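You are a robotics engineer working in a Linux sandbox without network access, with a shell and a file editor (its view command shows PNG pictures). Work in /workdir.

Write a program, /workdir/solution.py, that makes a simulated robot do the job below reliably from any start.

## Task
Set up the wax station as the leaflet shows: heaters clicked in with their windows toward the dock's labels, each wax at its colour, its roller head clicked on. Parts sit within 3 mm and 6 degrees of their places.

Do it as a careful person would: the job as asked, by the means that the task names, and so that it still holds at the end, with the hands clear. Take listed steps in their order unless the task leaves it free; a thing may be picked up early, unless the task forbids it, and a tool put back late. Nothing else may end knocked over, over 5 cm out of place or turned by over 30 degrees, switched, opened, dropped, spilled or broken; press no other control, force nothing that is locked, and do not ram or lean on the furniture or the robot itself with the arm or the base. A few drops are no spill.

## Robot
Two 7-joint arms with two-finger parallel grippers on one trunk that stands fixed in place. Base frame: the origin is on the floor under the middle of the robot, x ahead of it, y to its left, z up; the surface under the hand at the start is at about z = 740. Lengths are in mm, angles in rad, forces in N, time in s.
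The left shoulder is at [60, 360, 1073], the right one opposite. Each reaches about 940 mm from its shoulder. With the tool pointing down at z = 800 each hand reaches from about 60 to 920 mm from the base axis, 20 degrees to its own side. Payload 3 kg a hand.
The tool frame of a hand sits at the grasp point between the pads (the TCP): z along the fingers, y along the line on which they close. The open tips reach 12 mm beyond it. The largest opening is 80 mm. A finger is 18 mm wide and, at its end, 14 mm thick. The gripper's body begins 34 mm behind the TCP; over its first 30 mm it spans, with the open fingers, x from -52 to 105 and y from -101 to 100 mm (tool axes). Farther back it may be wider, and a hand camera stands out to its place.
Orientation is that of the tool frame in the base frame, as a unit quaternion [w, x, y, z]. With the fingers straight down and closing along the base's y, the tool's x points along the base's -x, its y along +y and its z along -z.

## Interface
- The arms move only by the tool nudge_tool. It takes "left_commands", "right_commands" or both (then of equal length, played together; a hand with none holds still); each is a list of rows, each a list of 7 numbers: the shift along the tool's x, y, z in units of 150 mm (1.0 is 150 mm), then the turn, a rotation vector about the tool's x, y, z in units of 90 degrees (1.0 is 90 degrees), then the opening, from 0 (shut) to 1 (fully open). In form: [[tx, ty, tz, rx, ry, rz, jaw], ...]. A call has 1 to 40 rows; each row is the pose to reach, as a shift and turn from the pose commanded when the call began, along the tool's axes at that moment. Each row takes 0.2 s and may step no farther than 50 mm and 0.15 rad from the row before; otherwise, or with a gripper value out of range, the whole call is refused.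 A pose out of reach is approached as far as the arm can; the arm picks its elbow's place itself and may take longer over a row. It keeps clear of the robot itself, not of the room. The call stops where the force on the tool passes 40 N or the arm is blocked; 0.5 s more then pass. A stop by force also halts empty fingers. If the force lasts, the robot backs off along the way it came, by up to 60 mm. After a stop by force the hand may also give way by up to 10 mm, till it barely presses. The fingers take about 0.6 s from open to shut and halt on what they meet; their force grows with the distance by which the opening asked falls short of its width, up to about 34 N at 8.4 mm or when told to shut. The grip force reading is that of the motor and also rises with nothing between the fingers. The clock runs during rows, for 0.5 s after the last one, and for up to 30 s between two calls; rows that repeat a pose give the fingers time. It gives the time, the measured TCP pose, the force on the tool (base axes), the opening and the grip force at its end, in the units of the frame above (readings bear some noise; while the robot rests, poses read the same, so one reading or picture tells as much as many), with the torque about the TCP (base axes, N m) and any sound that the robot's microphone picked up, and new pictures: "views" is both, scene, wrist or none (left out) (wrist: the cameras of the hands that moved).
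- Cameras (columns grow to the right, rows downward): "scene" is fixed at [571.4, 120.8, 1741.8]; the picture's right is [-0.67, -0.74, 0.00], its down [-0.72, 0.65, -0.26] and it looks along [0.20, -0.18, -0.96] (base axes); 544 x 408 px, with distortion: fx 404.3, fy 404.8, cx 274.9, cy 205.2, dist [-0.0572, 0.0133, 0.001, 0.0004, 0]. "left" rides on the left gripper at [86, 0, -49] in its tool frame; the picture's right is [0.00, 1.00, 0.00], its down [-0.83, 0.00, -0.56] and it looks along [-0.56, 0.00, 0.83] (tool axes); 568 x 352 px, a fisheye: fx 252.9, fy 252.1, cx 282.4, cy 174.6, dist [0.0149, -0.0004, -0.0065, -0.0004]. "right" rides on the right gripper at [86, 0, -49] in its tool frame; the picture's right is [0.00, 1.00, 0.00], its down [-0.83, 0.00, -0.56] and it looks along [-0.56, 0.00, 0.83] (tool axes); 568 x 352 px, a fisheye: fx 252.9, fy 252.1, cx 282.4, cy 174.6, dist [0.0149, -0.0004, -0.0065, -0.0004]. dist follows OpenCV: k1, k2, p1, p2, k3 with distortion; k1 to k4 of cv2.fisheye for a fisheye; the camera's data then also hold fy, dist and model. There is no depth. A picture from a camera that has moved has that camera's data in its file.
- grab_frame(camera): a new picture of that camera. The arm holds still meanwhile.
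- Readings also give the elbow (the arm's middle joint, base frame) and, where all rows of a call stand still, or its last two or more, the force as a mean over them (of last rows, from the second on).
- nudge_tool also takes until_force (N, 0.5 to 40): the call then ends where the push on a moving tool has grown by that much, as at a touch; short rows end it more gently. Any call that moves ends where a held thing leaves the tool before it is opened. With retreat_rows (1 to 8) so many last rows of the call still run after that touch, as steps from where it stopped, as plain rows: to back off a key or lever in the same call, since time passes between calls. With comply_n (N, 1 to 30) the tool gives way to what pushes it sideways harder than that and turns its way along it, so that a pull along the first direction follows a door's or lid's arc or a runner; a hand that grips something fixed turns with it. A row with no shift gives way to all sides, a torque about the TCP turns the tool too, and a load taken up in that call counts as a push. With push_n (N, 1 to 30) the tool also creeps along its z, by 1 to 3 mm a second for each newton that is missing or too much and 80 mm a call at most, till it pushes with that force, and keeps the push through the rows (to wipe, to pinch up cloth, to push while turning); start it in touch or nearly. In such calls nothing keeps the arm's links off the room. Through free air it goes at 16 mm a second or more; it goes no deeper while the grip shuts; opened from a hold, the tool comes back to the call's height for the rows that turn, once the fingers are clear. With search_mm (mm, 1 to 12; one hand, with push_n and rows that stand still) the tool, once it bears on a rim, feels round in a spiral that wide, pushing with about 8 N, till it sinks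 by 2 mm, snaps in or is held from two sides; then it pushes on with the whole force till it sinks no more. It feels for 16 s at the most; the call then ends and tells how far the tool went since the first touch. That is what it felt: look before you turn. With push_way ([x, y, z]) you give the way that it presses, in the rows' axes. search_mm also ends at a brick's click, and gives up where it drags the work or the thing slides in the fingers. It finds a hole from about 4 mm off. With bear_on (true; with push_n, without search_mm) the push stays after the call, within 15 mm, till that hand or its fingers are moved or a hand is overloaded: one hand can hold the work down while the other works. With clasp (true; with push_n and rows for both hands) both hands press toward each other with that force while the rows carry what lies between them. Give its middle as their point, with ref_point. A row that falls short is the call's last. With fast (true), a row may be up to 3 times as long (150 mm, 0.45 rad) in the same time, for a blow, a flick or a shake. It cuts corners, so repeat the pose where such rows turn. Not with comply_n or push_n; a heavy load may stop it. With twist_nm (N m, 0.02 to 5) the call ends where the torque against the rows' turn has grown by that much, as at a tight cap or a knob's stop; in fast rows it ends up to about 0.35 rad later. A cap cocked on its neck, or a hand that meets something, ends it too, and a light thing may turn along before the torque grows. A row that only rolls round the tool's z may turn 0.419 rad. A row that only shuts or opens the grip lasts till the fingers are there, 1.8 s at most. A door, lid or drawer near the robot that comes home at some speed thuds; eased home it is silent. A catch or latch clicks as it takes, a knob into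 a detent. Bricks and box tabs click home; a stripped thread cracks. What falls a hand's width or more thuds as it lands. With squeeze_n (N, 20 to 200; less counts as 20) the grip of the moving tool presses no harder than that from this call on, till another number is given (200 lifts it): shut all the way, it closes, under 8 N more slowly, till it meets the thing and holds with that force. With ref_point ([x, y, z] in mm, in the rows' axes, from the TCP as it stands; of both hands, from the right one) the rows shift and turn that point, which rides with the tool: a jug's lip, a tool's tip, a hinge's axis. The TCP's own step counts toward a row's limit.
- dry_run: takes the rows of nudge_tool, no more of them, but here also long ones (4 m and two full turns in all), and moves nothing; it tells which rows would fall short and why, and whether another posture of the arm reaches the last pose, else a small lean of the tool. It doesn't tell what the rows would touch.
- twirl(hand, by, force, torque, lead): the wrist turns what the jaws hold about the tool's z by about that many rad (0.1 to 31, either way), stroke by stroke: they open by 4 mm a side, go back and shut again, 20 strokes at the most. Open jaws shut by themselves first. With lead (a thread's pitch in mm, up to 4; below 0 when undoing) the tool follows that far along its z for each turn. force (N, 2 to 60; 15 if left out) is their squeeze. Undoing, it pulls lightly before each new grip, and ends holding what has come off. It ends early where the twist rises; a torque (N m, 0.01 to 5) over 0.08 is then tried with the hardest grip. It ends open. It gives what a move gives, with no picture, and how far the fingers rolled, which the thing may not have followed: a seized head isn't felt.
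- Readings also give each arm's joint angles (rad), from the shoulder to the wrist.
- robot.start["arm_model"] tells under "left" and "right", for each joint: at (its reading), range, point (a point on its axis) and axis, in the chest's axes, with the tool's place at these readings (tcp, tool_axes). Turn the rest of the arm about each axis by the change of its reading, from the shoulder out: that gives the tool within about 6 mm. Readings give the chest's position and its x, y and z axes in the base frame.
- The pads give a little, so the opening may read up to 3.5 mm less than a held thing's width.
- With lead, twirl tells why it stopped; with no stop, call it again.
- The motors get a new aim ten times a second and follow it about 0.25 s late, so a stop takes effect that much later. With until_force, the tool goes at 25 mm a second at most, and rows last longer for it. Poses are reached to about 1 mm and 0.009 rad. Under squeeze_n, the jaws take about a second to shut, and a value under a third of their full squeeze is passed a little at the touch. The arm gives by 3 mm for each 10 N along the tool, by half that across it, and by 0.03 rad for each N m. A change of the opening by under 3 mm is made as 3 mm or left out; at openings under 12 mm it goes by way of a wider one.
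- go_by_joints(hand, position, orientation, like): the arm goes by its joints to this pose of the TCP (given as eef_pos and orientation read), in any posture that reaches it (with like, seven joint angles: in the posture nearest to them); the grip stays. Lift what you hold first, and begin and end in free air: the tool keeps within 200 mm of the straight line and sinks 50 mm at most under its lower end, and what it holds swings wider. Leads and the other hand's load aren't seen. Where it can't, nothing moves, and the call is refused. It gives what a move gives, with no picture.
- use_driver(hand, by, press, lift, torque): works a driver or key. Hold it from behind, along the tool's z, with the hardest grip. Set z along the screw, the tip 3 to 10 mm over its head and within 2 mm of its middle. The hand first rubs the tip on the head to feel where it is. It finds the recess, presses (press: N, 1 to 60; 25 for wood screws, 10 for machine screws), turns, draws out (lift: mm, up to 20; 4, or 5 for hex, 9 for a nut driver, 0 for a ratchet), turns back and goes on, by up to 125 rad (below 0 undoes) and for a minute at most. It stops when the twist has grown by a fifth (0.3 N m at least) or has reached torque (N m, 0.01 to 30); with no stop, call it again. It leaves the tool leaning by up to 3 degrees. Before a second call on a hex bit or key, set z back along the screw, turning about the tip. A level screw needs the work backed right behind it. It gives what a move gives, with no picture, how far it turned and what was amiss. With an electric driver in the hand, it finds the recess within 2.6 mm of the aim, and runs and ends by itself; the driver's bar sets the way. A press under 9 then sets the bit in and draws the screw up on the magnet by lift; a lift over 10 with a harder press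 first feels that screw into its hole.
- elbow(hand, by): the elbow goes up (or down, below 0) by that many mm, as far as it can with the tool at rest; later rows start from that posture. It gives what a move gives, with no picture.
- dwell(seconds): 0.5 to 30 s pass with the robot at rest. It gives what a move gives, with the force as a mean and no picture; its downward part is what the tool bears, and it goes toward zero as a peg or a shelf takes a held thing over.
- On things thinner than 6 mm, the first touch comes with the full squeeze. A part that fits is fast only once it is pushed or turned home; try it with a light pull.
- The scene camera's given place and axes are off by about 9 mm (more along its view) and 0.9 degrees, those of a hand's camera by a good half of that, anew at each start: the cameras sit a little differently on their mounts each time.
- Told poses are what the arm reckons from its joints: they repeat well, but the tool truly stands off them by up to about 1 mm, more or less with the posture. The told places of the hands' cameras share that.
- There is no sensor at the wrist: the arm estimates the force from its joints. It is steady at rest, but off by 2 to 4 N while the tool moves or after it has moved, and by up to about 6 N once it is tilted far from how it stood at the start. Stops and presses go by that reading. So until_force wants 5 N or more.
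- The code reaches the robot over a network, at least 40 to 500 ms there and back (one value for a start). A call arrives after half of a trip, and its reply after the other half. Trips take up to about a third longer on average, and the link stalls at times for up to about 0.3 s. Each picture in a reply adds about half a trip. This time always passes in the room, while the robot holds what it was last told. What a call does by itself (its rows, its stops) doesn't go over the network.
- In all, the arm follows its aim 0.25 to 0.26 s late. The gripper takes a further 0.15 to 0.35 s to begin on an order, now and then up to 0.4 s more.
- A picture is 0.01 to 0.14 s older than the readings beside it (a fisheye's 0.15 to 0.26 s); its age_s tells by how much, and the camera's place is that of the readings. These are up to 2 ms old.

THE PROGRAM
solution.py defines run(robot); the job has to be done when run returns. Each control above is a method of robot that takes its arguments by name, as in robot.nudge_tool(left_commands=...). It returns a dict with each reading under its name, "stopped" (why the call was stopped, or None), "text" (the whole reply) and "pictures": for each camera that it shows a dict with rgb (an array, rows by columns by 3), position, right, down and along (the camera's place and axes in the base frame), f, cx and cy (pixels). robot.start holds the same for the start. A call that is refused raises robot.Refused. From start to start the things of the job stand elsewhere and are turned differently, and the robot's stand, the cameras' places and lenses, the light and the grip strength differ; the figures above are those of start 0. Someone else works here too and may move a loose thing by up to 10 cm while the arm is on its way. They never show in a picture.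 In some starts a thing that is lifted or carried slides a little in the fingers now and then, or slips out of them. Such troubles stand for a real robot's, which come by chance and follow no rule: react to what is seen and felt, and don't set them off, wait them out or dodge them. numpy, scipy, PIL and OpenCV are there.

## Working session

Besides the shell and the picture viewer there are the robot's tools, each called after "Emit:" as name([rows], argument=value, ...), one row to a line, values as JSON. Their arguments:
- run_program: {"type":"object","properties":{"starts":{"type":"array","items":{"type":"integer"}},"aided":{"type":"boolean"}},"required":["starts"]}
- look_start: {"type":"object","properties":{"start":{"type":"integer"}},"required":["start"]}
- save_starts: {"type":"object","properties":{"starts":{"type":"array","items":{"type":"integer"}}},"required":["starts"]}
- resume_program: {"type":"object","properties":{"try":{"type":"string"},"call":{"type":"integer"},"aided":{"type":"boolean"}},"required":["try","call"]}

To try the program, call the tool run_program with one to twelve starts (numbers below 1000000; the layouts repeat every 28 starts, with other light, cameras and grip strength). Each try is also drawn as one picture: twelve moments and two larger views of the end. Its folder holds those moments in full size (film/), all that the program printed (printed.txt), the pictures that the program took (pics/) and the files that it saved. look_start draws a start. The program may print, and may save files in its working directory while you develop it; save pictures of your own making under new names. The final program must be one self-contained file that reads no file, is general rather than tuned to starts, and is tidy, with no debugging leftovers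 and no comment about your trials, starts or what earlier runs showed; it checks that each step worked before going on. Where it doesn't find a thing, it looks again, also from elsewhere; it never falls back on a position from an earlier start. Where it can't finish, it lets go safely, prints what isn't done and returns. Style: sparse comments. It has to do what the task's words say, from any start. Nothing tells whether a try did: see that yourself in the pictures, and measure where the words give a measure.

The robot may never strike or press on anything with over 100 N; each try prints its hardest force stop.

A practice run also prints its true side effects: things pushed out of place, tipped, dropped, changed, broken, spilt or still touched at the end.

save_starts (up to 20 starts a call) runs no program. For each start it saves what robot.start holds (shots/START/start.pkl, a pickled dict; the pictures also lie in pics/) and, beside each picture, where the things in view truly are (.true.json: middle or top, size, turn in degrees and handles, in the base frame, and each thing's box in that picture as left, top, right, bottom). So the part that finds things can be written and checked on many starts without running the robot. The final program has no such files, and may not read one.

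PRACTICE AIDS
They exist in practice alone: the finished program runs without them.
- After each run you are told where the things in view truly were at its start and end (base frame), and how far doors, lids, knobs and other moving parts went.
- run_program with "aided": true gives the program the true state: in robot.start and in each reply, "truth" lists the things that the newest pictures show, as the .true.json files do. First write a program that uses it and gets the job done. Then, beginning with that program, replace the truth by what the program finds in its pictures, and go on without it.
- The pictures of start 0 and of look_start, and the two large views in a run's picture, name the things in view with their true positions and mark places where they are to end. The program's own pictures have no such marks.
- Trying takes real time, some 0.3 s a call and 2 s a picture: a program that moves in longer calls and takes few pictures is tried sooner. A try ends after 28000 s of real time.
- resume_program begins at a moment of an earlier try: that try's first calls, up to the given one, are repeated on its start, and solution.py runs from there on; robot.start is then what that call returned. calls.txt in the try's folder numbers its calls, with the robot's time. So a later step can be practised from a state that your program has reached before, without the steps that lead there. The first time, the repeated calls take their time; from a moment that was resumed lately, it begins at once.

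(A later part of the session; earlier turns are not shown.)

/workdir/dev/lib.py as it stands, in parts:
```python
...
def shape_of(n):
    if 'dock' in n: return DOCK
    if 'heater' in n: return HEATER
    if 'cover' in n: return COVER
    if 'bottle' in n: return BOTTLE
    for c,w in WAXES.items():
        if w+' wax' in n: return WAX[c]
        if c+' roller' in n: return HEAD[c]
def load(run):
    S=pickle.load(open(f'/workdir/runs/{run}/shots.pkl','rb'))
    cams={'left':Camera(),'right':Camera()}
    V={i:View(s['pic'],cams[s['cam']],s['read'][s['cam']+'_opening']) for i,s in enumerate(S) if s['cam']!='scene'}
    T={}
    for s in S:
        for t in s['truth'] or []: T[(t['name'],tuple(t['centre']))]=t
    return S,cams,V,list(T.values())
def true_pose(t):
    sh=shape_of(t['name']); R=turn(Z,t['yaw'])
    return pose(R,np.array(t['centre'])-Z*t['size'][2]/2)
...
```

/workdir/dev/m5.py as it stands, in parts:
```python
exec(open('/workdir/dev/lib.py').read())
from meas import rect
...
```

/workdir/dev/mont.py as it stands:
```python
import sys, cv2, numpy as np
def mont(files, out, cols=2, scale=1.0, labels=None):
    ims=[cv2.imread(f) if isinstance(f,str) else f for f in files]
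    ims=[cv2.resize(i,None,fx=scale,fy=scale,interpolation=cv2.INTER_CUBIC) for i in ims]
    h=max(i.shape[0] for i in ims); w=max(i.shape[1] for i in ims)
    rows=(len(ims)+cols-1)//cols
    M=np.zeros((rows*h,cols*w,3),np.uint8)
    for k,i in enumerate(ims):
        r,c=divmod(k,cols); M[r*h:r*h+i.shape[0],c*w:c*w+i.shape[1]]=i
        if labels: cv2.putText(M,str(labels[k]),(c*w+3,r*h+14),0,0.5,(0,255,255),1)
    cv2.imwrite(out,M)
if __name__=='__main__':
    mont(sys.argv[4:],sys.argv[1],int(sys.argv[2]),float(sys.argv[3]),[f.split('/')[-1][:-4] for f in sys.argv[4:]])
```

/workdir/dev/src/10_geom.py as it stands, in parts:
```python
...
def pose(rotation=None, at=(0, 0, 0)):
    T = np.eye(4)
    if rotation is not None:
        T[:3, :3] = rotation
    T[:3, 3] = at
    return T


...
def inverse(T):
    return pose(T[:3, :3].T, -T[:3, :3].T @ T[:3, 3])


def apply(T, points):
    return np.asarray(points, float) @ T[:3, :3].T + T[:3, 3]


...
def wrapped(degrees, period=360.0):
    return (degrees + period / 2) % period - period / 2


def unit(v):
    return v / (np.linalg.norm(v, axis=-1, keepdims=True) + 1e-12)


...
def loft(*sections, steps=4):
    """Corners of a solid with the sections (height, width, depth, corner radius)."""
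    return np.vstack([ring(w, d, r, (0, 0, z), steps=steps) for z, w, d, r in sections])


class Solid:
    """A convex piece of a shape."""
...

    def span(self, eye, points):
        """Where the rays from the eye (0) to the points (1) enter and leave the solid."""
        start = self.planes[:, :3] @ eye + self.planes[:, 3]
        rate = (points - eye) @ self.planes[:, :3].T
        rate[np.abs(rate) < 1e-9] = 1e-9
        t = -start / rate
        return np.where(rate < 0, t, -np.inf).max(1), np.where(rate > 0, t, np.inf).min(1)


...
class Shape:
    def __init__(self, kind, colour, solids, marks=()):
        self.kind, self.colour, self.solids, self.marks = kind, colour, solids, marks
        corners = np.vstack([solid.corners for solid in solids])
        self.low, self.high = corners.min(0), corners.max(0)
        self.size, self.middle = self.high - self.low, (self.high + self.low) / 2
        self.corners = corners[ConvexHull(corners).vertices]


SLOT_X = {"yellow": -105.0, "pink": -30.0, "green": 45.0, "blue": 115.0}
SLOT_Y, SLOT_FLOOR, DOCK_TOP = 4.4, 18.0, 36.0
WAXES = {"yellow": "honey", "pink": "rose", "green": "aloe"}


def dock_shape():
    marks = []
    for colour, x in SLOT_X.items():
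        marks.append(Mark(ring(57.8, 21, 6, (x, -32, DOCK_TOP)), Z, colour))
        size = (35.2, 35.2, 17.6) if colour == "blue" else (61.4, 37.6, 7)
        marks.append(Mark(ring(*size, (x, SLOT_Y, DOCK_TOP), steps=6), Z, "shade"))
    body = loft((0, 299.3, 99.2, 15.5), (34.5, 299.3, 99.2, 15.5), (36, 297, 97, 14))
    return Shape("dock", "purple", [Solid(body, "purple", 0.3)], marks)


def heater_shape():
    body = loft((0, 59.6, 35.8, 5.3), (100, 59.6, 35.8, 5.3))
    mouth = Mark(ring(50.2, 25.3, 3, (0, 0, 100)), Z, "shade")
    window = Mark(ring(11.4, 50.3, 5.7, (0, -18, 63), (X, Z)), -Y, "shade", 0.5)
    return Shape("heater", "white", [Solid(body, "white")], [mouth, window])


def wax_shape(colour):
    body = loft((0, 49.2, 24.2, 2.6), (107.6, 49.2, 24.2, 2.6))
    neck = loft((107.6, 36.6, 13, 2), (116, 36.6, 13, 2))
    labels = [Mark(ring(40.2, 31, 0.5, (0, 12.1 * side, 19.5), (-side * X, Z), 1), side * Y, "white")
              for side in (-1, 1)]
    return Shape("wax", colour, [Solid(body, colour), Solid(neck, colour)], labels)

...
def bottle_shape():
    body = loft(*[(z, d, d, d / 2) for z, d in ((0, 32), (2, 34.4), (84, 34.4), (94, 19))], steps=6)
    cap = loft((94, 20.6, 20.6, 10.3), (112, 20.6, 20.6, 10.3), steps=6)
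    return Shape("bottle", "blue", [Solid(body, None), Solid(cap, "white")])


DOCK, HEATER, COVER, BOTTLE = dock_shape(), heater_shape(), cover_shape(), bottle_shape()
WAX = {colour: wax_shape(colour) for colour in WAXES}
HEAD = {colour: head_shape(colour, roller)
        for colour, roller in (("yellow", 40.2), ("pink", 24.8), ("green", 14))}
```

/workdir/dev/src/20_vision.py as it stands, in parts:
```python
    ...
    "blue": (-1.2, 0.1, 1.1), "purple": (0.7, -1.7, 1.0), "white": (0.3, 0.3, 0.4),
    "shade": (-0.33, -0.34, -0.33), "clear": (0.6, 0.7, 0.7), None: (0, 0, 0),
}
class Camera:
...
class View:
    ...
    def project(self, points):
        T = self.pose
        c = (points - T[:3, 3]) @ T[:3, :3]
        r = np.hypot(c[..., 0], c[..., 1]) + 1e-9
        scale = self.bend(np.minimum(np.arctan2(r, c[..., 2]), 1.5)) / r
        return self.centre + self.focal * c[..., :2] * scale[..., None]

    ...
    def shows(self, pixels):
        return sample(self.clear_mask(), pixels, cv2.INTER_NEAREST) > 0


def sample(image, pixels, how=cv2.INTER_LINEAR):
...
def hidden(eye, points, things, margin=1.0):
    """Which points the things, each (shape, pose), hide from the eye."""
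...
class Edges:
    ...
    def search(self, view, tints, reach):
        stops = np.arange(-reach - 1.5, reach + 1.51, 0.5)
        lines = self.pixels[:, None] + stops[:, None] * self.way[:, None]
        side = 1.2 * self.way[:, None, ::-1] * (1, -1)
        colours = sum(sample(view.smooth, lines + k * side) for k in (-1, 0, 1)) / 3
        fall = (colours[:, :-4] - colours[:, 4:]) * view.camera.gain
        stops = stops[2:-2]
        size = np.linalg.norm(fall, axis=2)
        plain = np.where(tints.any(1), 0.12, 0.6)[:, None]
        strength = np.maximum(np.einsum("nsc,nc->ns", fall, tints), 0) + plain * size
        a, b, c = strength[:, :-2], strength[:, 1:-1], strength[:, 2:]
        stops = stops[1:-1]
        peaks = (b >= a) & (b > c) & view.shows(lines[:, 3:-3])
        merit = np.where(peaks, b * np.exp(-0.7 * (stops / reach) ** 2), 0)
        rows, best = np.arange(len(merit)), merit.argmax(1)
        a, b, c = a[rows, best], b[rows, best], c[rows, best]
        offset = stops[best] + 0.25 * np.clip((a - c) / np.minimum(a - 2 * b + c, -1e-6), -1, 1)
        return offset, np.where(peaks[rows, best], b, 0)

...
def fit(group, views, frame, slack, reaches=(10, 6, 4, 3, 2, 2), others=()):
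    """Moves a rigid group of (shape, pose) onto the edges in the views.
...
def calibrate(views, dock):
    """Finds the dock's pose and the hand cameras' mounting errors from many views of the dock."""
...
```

```bash
cd /workdir
python3 - <<'E'
s=open('/workdir/dev/src/10_geom.py').read()
s=s.replace('''        self.corners = corners[ConvexHull(corners).vertices]

''','''        self.corners = corners[ConvexHull(corners).vertices]
        self.paint = self.painted_points()

    def outside(self, points):
        return np.min([solid.outside(points) for solid in self.solids], axis=0)

    def painted_points(self):
        """Points all over the surface, with their normals and colours."""
        step = np.prod(self.size) ** (1 / 3) / 7
        grid = np.stack(np.meshgrid(*[np.linspace(a + 2.5, b - 2.5, int((b - a) / step) + 2)
                                      for a, b in zip(self.low, self.high)]), -1).reshape(-1, 3)
        found = []
        for solid in self.solids:
            depth = grid @ solid.planes[:, :3].T + solid.planes[:, 3]
            for point, row in zip(grid, depth):
                if -0.6 * step < row.max() < -1:
                    for k in np.flatnonzero(row > row.max() - 0.1)[:3]:
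                        normal = solid.planes[k, :3]
                        on = point - row[k] * normal
                        if self.outside((on + normal)[None])[0] > 0.5:
                            found.append((on, normal, self.colour_at(on, normal, solid.colour)))
        return [np.array(column) for column in zip(*found)]

    def colour_at(self, point, normal, plain):
        for mark in self.marks:
            low, high = mark.points.min(0) - 1, mark.points.max(0) + 1
            if normal @ mark.normal > 0.9 and np.all((low <= point) & (point <= high)):
                return mark.colour
        return plain

''')
s=s.replace('''    def span(self, eye, points):''','''    def outside(self, points):
        return (points @ self.planes[:, :3].T + self.planes[:, 3]).max(-1)

    def span(self, eye, points):''')
s=s.replace('''    body = loft(*[(z, d, d, d / 2) for z, d in ((0, 32), (2, 34.4), (84, 34.4), (94, 19))], steps=6)
    cap = loft((94, 20.6, 20.6, 10.3), (112, 20.6, 20.6, 10.3), steps=6)
    return Shape("bottle", "blue", [Solid(body, None), Solid(cap, "white")])
''','''    bands = ((((0, 32), (2, 34.4), (24, 34.4)), "blue"), (((24, 34.4), (70, 34.4)), "white"),
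             (((70, 34.4), (84, 34.4), (94, 19)), "blue"), (((94, 20.6), (112, 20.6)), "white"))
    return Shape("bottle", "blue", [
        Solid(loft(*[(z, d, d, d / 2) for z, d in sections], steps=6), colour)
        for sections, colour in bands])
''')
s=s.replace('''WAX = {colour''','''TRAY = Shape("tray", "red", [Solid(loft((0, 92, 82, 8), (24, 100, 90, 10)), "red")])
BOARD = Shape("board", "shade", [Solid(loft((-8, 650, 340, 14), (0, 650, 340, 14)), "shade")])
WAX = {colour''')
open('/workdir/dev/src/10_geom.py','w').write(s)
s=open('/workdir/dev/src/20_vision.py').read()
s=s.replace('''"clear": (0.6, 0.7, 0.7), None: (0, 0, 0),''','''"clear": (0.6, 0.7, 0.7), "red": (1.3, -0.8, -0.5),''')
s=s.replace('''        plain = np.where(tints.any(1), 0.12, 0.6)[:, None]
''','').replace('+ plain * size','+ 0.15 * size')
open('/workdir/dev/src/20_vision.py','w').write(s)
s=open('/workdir/dev/lib.py').read()
s=s.replace("    if 'bottle' in n: return BOTTLE\n","    if 'bottle' in n: return BOTTLE\n    if 'tray' in n: return TRAY\n")
open('/workdir/dev/lib.py','w').write(s)
E
cat > dev/col.py <<'E'
t0=__import__('time').time()
exec(open('/workdir/dev/lib.py').read())
print(time.time()-t0,[(s.kind,len(s.paint[0])) for s in (DOCK,HEATER,COVER,BOTTLE,WAX['pink'],HEAD['pink'],TRAY,BOARD)])
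from collections import defaultdict
A=defaultdict(list); W=[]
def stats(v,TR,tag):
    objs=[(shape_of(t['name']),true_pose(t)) for t in TR if shape_of(t['name']) and not t['tilt']]
    D=[o for o in objs if o[0] is DOCK][0][1]; eye=v.pose[:3,3]
    g=np.stack(np.meshgrid(np.arange(-310,310,12),np.arange(-245,75,12),0),-1).reshape(-1,3); P=apply(D,g); px=v.project(P)
    k=v.shows(px)&~hidden(eye,P,objs,3)&(unit(eye-P)[:,2]>0.5)
    if k.sum()<50: return
    c=sample(v.smooth,px[k]); b=np.median(c,0); W.append(b)
    A['board'].append(c/b)
    g=np.stack(np.meshgrid(np.r_[np.arange(-480,-340,12),np.arange(340,480,12)],np.arange(-245,-50,12),-8),-1).reshape(-1,3); P=apply(D,g); px=v.project(P); k=v.shows(px)&~hidden(eye,P,objs,3)&(unit(eye-P)[:,2]>0.4)
    A['table'].append(sample(v.smooth,px[k])/b)
    for sh,T in objs:
        P=apply(T,sh.paint[0]); n=sh.paint[1]@T[:3,:3].T; px=v.project(P)
        k=v.shows(px)&~hidden(eye,P,[o for o in objs if o[1] is not T],2)&(np.sum(n*unit(eye-P),1)>0.3)&(np.linalg.norm(eye-P,axis=1)<450)
        for col in set(sh.paint[2]): A[f'{sh.kind}/{col}'].append(sample(v.smooth,px[k&(sh.paint[2]==col)])/b)
for i in range(28):
    s=pickle.load(open(f'/workdir/shots/{i}/start.pkl','rb')); T={}
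    for c in ['scene','left','right']:
        for t in json.load(open(f'/workdir/shots/{i}/pics/000_{c}.true.json'))['things']: T[(t['name'],tuple(t['centre']))]=t
    TR=list(T.values()); D=true_pose([t for t in TR if 'dock' in t['name']][0])
    for h in('left','right'):
        v=View(s['pictures'][h],Camera(),80)
        m,sup,_=fit([(DOCK,D)],[v],v.pose,(5,5,5,.5,.5,.5),(12,8,5,3,2))
        if sup<0.6: continue
        v.camera.error=inverse(v.told)@inverse(m)@v.pose; stats(v,TR,i)
print(len(W),np.percentile(W,[0,10,50,90,100],0),np.percentile(np.array(W)/np.mean(W,1)[:,None],[0,10,50,90,100],0))
n=len(W)
for run in ['005_start4','005_start11']:
    S,cams,V,TR=load(run); calibrate([V[i] for i in [1,2,3,4,5,6,7,8,21,22,23,24,25,26,27,28]],true_pose([t for t in TR if 'dock' in t['name']][0]))
    for v in V.values(): stats(v,TR,run)
print(np.mean(W[n:],1).round(0))
for k,L in sorted(A.items()):
    c=np.vstack(L).astype(np.float32)
    if len(c)<10: continue
    hsv=cv2.cvtColor(c[None],cv2.COLOR_RGB2HSV)[0]; h=hsv[:,0]
    hm=np.degrees(np.angle(np.mean(np.exp(1j*np.radians(h))))); h=hm+wrapped(h-hm); q=[5,15,50,85,95]
    m=c.mean(1)
    print(f'{k:14s}',len(c),'H',np.percentile(h,q).round(0),'S',np.percentile(hsv[:,1],q),'L',np.percentile(m,q),'R-B',np.percentile((c[:,0]-c[:,2])/m,q),'G',np.percentile((c[:,1]-m)/m,[15,50,85]))
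E
python3 dev/col.py
```

```text
1.2808494567871094 [('dock', 576), ('heater', 452), ('cover', 380), ('bottle', 124), ('wax', 532), ('head', 322), ('tray', 304), ('board', 1854)]
54 [[ 66.76  65.44  63.49]
 [ 79.85  78.8   78.68]
 [ 93.6   91.66  93.91]
 [106.03 103.04 108.26]
 [135.48 131.85 130.12]] [[0.91 0.97 0.91]
 [0.96 0.97 0.96]
 [1.01 0.99 1.01]
 [1.04 1.   1.05]
 [1.11 1.02 1.09]]
[107. 112. 116. 104.  95.  74.  72.  73.  83.  80.  79.  80.  75.  79.  70.  71.  98. 102. 116.  91.  91.  80.  67.  68.  60.  63.  66.  71.  57.  64.  83.  87.  68.  85. 106.  96.  97.  87. 102.
  73.  74.  69.  71.  71.  69.  74.  69.  73.  63.  73.  86. 102.  90.  97.  91.  96.  83.  90.  97.  73.  71.  90.  97.  75.  99.  92.  86.  98.]
board          80232 H [-86. -22.  65. 203. 229.] S [0.   0.01 0.02 0.04 0.07] L [0.64 0.85 1.   1.11 1.55] R-B [-0.03 -0.02  0.    0.03  0.06] G [-0.01  0.    0.01]
bottle/blue    1023 H [-159. -157. -154. -153. -152.] S [0.24 0.36 0.52 0.59 0.61] L [0.63 0.72 0.99 1.47 1.63] R-B [-0.86 -0.81 -0.69 -0.44 -0.27] G [0.02 0.03 0.05]
bottle/white   1078 H [ 37.  47.  65. 174. 200.] S [0.03 0.04 0.06 0.09 0.13] L [1.28 1.51 1.77 2.35 2.61] R-B [-0.1  -0.04  0.04  0.09  0.12] G [0.01 0.02 0.03]
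cover/clear    25538 H [ 43.  59. 115. 170. 189.] S [0.02 0.03 0.04 0.06 0.08] L [0.93 1.   1.27 1.65 1.74] R-B [-0.06 -0.03  0.    0.05  0.08] G [0.01 0.02 0.02]
dock/blue      231 H [-181. -165. -157. -155. -154.] S [0.13 0.17 0.43 0.52 0.54] L [1.82 1.88 2.04 2.52 2.8 ] R-B [-0.73 -0.69 -0.53 -0.19 -0.14] G [0.02 0.04 0.05]
dock/green     234 H [104. 108. 112. 115. 116.] S [0.15 0.18 0.23 0.31 0.37] L [1.77 1.86 2.17 2.5  2.67] R-B [0.02 0.02 0.04 0.05 0.05] G [0.12 0.17 0.24]
dock/pink      241 H [-33. -16.  -9.  -2.   7.] S [0.03 0.07 0.18 0.27 0.35] L [2.15 2.25 2.48 2.87 3.02] R-B [0.01 0.05 0.17 0.28 0.36] G [-0.13 -0.07 -0.03]
dock/purple    8513 H [-106.  -90.  -85.  -69.  -27.] S [0.09 0.16 0.23 0.26 0.28] L [0.54 0.89 1.77 1.98 2.11] R-B [-0.15 -0.13 -0.1  -0.02  0.08] G [-0.16 -0.14 -0.08]
dock/shade     2480 H [-97. -93. -88. -83. -79.] S [0.16 0.22 0.28 0.37 0.39] L [0.56 0.65 1.07 1.5  1.85] R-B [-0.22 -0.2  -0.15 -0.11 -0.06] G [-0.23 -0.16 -0.12]
dock/yellow    283 H [23. 31. 40. 51. 60.] S [0.23 0.3  0.43 0.57 0.62] L [1.91 1.97 2.15 2.54 2.72] R-B [0.23 0.35 0.53 0.75 0.86] G [0.01 0.07 0.11]
head/green     5542 H [107. 110. 114. 116. 117.] S [0.25 0.33 0.43 0.49 0.52] L [0.48 0.61 0.98 1.37 1.5 ] R-B [0.02 0.04 0.06 0.11 0.13] G [0.26 0.38 0.45]
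head/pink      5186 H [-14. -12. -10.  -6.  -3.] S [0.28 0.34 0.42 0.47 0.49] L [0.7  0.82 1.22 1.75 1.9 ] R-B [0.29 0.36 0.47 0.57 0.64] G [-0.25 -0.22 -0.17]
head/white     8646 H [17. 35. 45. 59. 94.] S [0.07 0.09 0.12 0.22 0.34] L [1.1  1.4  1.96 2.26 2.37] R-B [0.07 0.08 0.12 0.22 0.34] G [0.01 0.02 0.03]
head/yellow    5358 H [33. 35. 36. 37. 38.] S [0.47 0.63 0.82 0.88 0.9 ] L [0.56 0.65 0.82 1.12 1.26] R-B [0.61 0.89 1.31 1.48 1.54] G [0.05 0.09 0.12]
heater/shade   4148 H [36. 39. 44. 51. 56.] S [0.08 0.11 0.16 0.21 0.25] L [0.45 0.59 0.84 1.14 1.41] R-B [0.09 0.11 0.17 0.23 0.28] G [0.02 0.03 0.03]
heater/white   16730 H [32. 40. 47. 58. 79.] S [0.04 0.07 0.11 0.15 0.18] L [0.93 1.18 1.57 2.16 2.36] R-B [0.03 0.07 0.11 0.16 0.19] G [0.01 0.02 0.03]
table          23231 H [ 89. 108. 116. 122. 125.] S [0.12 0.12 0.14 0.16 0.4 ] L [1.16 1.46 1.57 1.65 1.78] R-B [-0.01 -0.    0.01  0.04  0.08] G [0.09 0.09 0.11]
tray/red       1332 H [3. 4. 4. 5. 6.] S [0.57 0.62 0.69 0.74 0.79] L [0.65 0.77 1.07 1.21 1.28] R-B [0.9  1.02 1.22 1.42 1.61] G [-0.4  -0.35 -0.29]
wax/green      4798 H [ 99. 109. 114. 118. 121.] S [0.22 0.35 0.46 0.5  0.52] L [0.69 0.76 0.92 1.23 1.45] R-B [-0.01  0.02  0.06  0.11  0.17] G [0.27 0.42 0.46]
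wax/pink       7340 H [-13. -12.  -9.  -3.   5.] S [0.23 0.32 0.43 0.47 0.48] L [0.92 1.1  1.33 1.61 1.99] R-B [0.26 0.35 0.49 0.56 0.59] G [-0.26 -0.22 -0.15]
wax/white      1438 H [25. 36. 44. 65. 98.] S [0.05 0.1  0.15 0.19 0.25] L [1.   1.16 1.47 1.74 1.94] R-B [0.02 0.1  0.15 0.21 0.27] G [0.01 0.02 0.04]
wax/yellow     4342 H [35. 37. 39. 42. 46.] S [0.33 0.54 0.79 0.86 0.9 ] L [0.75 0.88 1.1  1.48 1.69] R-B [0.38 0.71 1.23 1.42 1.51] G [0.07 0.11 0.15]
```

```bash
cd /workdir; ls; ls dev dev/src runs; cat dev/src/10_geom.py
```

```text
dev
pics
runs
shots
solution.py
start0
view
dev:
ba.py
col.py
e1.py
e2.py
e3.py
e4.py
explib.py
lib.py
m2.py
m3.py
m4.py
m5.py
meas.py
mont.py
src

dev/src:
10_geom.py
20_vision.py

runs:
003_start1
004_start0
005_start11
005_start4
006_start4
007_start4
"""Sets up the wax station: heaters, waxes, roller heads, covers and oil, in the leaflet's order.

Poses are 4 x 4 matrices in the base frame, in mm. A part's own frame has its origin in the
middle of its foot, x along its width, z up, and its front toward -y.
"""
import itertools

import cv2
import numpy as np
from scipy.optimize import least_squares
from scipy.spatial import ConvexHull
from scipy.spatial.transform import Rotation

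X, Y, Z = np.eye(3)


# ---------------------------------------------------------------- poses

def pose(rotation=None, at=(0, 0, 0)):
    T = np.eye(4)
    if rotation is not None:
        T[:3, :3] = rotation
    T[:3, 3] = at
    return T


def turn(axis, degrees):
    return Rotation.from_rotvec(np.radians(degrees) * np.asarray(axis, float)).as_matrix()


def inverse(T):
    return pose(T[:3, :3].T, -T[:3, :3].T @ T[:3, 3])


def apply(T, points):
    return np.asarray(points, float) @ T[:3, :3].T + T[:3, 3]


def shifted(T, by):
    return pose(T[:3, :3], T[:3, 3] + by)


def twist(six):
    return pose(Rotation.from_rotvec(six[3:]).as_matrix(), six[:3])


def untwist(T):
    return np.r_[T[:3, 3], Rotation.from_matrix(T[:3, :3]).as_rotvec()]


def degrees_between(A, B):
    return np.degrees(np.arccos(np.clip((np.trace(A[:3, :3].T @ B[:3, :3]) - 1) / 2, -1, 1)))


def heading(vector):
    return np.degrees(np.arctan2(vector[1], vector[0]))


def wrapped(degrees, period=360.0):
    return (degrees + period / 2) % period - period / 2


def unit(v):
    return v / (np.linalg.norm(v, axis=-1, keepdims=True) + 1e-12)


def box_corners(low, high):
    return np.array(list(itertools.product(*zip(low, high))), float)


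# ---------------------------------------------------------------- shapes

def ring(width, depth, radius, at=(0, 0, 0), axes=(X, Y), steps=4):
    """A rounded rectangle, counter-clockwise about axes[0] x axes[1]."""
    points = []
    for k, (sx, sy) in enumerate(((1, 1), (-1, 1), (-1, -1), (1, -1))):
        for a in np.radians(90 * k + np.linspace(0, 90, steps + 1)):
            u = sx * (width / 2 - radius) + radius * np.cos(a)
            v = sy * (depth / 2 - radius) + radius * np.sin(a)
            points.append(np.asarray(at) + u * axes[0] + v * axes[1])
    return np.array(points)


def loft(*sections, steps=4):
    """Corners of a solid with the sections (height, width, depth, corner radius)."""
    return np.vstack([ring(w, d, r, (0, 0, z), steps=steps) for z, w, d, r in sections])


class Solid:
    """A convex piece of a shape."""

    def __init__(self, corners, colour, weight=1.0):
        hull = ConvexHull(corners)
        self.corners = corners[hull.vertices]
        self.planes = np.unique(hull.equations.round(4), axis=0)
        self.colour, self.weight = colour, weight

    def outside(self, points):
        return (points @ self.planes[:, :3].T + self.planes[:, 3]).max(-1)

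    def span(self, eye, points):
        """Where the rays from the eye (0) to the points (1) enter and leave the solid."""
        start = self.planes[:, :3] @ eye + self.planes[:, 3]
        rate = (points - eye) @ self.planes[:, :3].T
        rate[np.abs(rate) < 1e-9] = 1e-9
        t = -start / rate
        return np.where(rate < 0, t, -np.inf).max(1), np.where(rate > 0, t, np.inf).min(1)


class Mark:
    """An outline on a face of a shape, with the given colour inside it."""

    def __init__(self, points, normal, colour, weight=1.0):
        self.points, self.normal, self.colour, self.weight = points, normal, colour, weight


class Shape:
    def __init__(self, kind, colour, solids, marks=()):
        self.kind, self.colour, self.solids, self.marks = kind, colour, solids, marks
        corners = np.vstack([solid.corners for solid in solids])
        self.low, self.high = corners.min(0), corners.max(0)
        self.size, self.middle = self.high - self.low, (self.high + self.low) / 2
        self.corners = corners[ConvexHull(corners).vertices]
        self.paint = self.painted_points()

    def outside(self, points):
        return np.min([solid.outside(points) for solid in self.solids], axis=0)

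    def painted_points(self):
        """Points all over the surface, with their normals and colours."""
        step = np.prod(self.size) ** (1 / 3) / 7
        grid = np.stack(np.meshgrid(*[np.linspace(a + 2.5, b - 2.5, int((b - a) / step) + 2)
                                      for a, b in zip(self.low, self.high)]), -1).reshape(-1, 3)
        found = []
        for solid in self.solids:
            depth = grid @ solid.planes[:, :3].T + solid.planes[:, 3]
            for point, row in zip(grid, depth):
                if -0.6 * step < row.max() < -1:
                    for k in np.flatnonzero(row > row.max() - 0.1)[:3]:
                        normal = solid.planes[k, :3]
                        on = point - row[k] * normal
                        if self.outside((on + normal)[None])[0] > 0.5:
                            found.append((on, normal, self.colour_at(on, normal, solid.colour)))
        return [np.array(column) for column in zip(*found)]

    def colour_at(self, point, normal, plain):
        for mark in self.marks:
            low, high = mark.points.min(0) - 1, mark.points.max(0) + 1
            if normal @ mark.normal > 0.9 and np.all((low <= point) & (point <= high)):
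                return mark.colour
        return plain


SLOT_X = {"yellow": -105.0, "pink": -30.0, "green": 45.0, "blue": 115.0}
SLOT_Y, SLOT_FLOOR, DOCK_TOP = 4.4, 18.0, 36.0
WAXES = {"yellow": "honey", "pink": "rose", "green": "aloe"}


def dock_shape():
    marks = []
    for colour, x in SLOT_X.items():
        marks.append(Mark(ring(57.8, 21, 6, (x, -32, DOCK_TOP)), Z, colour))
        size = (35.2, 35.2, 17.6) if colour == "blue" else (61.4, 37.6, 7)
        marks.append(Mark(ring(*size, (x, SLOT_Y, DOCK_TOP), steps=6), Z, "shade"))
    body = loft((0, 299.3, 99.2, 15.5), (34.5, 299.3, 99.2, 15.5), (36, 297, 97, 14))
    return Shape("dock", "purple", [Solid(body, "purple", 0.3)], marks)


def heater_shape():
    body = loft((0, 59.6, 35.8, 5.3), (100, 59.6, 35.8, 5.3))
    mouth = Mark(ring(50.2, 25.3, 3, (0, 0, 100)), Z, "shade")
    window = Mark(ring(11.4, 50.3, 5.7, (0, -18, 63), (X, Z)), -Y, "shade", 0.5)
    return Shape("heater", "white", [Solid(body, "white")], [mouth, window])


def wax_shape(colour):
    body = loft((0, 49.2, 24.2, 2.6), (107.6, 49.2, 24.2, 2.6))
    neck = loft((107.6, 36.6, 13, 2), (116, 36.6, 13, 2))
    labels = [Mark(ring(40.2, 31, 0.5, (0, 12.1 * side, 19.5), (-side * X, Z), 1), side * Y, "white")
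              for side in (-1, 1)]
    return Shape("wax", colour, [Solid(body, colour), Solid(neck, colour)], labels)


def head_shape(colour, roller):
    body = loft((0, 46.4, 22.1, 3.5), (12.3, 46.4, 22.1, 3.5), (19.2, min(roller + 6, 45), 12.5, 1))
    wheel = np.vstack([ring(11, 11, 5.5, (x, 0, 22.3), (Y, Z)) for x in (-roller / 2, roller / 2)])
    return Shape("head", colour, [Solid(body, colour), Solid(wheel, "white")])


def cover_shape():
    body = loft((0, 55.8, 30.6, 4.7), (46, 55.8, 30.6, 4.7), (48, 52, 26.6, 2.7))
    return Shape("cover", "clear", [Solid(body, "clear")])


def bottle_shape():
    bands = ((((0, 32), (2, 34.4), (24, 34.4)), "blue"), (((24, 34.4), (70, 34.4)), "white"),
             (((70, 34.4), (84, 34.4), (94, 19)), "blue"), (((94, 20.6), (112, 20.6)), "white"))
    return Shape("bottle", "blue", [
        Solid(loft(*[(z, d, d, d / 2) for z, d in sections], steps=6), colour)
        for sections, colour in bands])


DOCK, HEATER, COVER, BOTTLE = dock_shape(), heater_shape(), cover_shape(), bottle_shape()
TRAY = Shape("tray", "red", [Solid(loft((0, 92, 82, 8), (24, 100, 90, 10)), "red")])
BOARD = Shape("board", "shade", [Solid(loft((-8, 650, 340, 14), (0, 650, 340, 14)), "shade")])
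WAX = {colour: wax_shape(colour) for colour in WAXES}
HEAD = {colour: head_shape(colour, roller)
        for colour, roller in (("yellow", 40.2), ("pink", 24.8), ("green", 14))}
```

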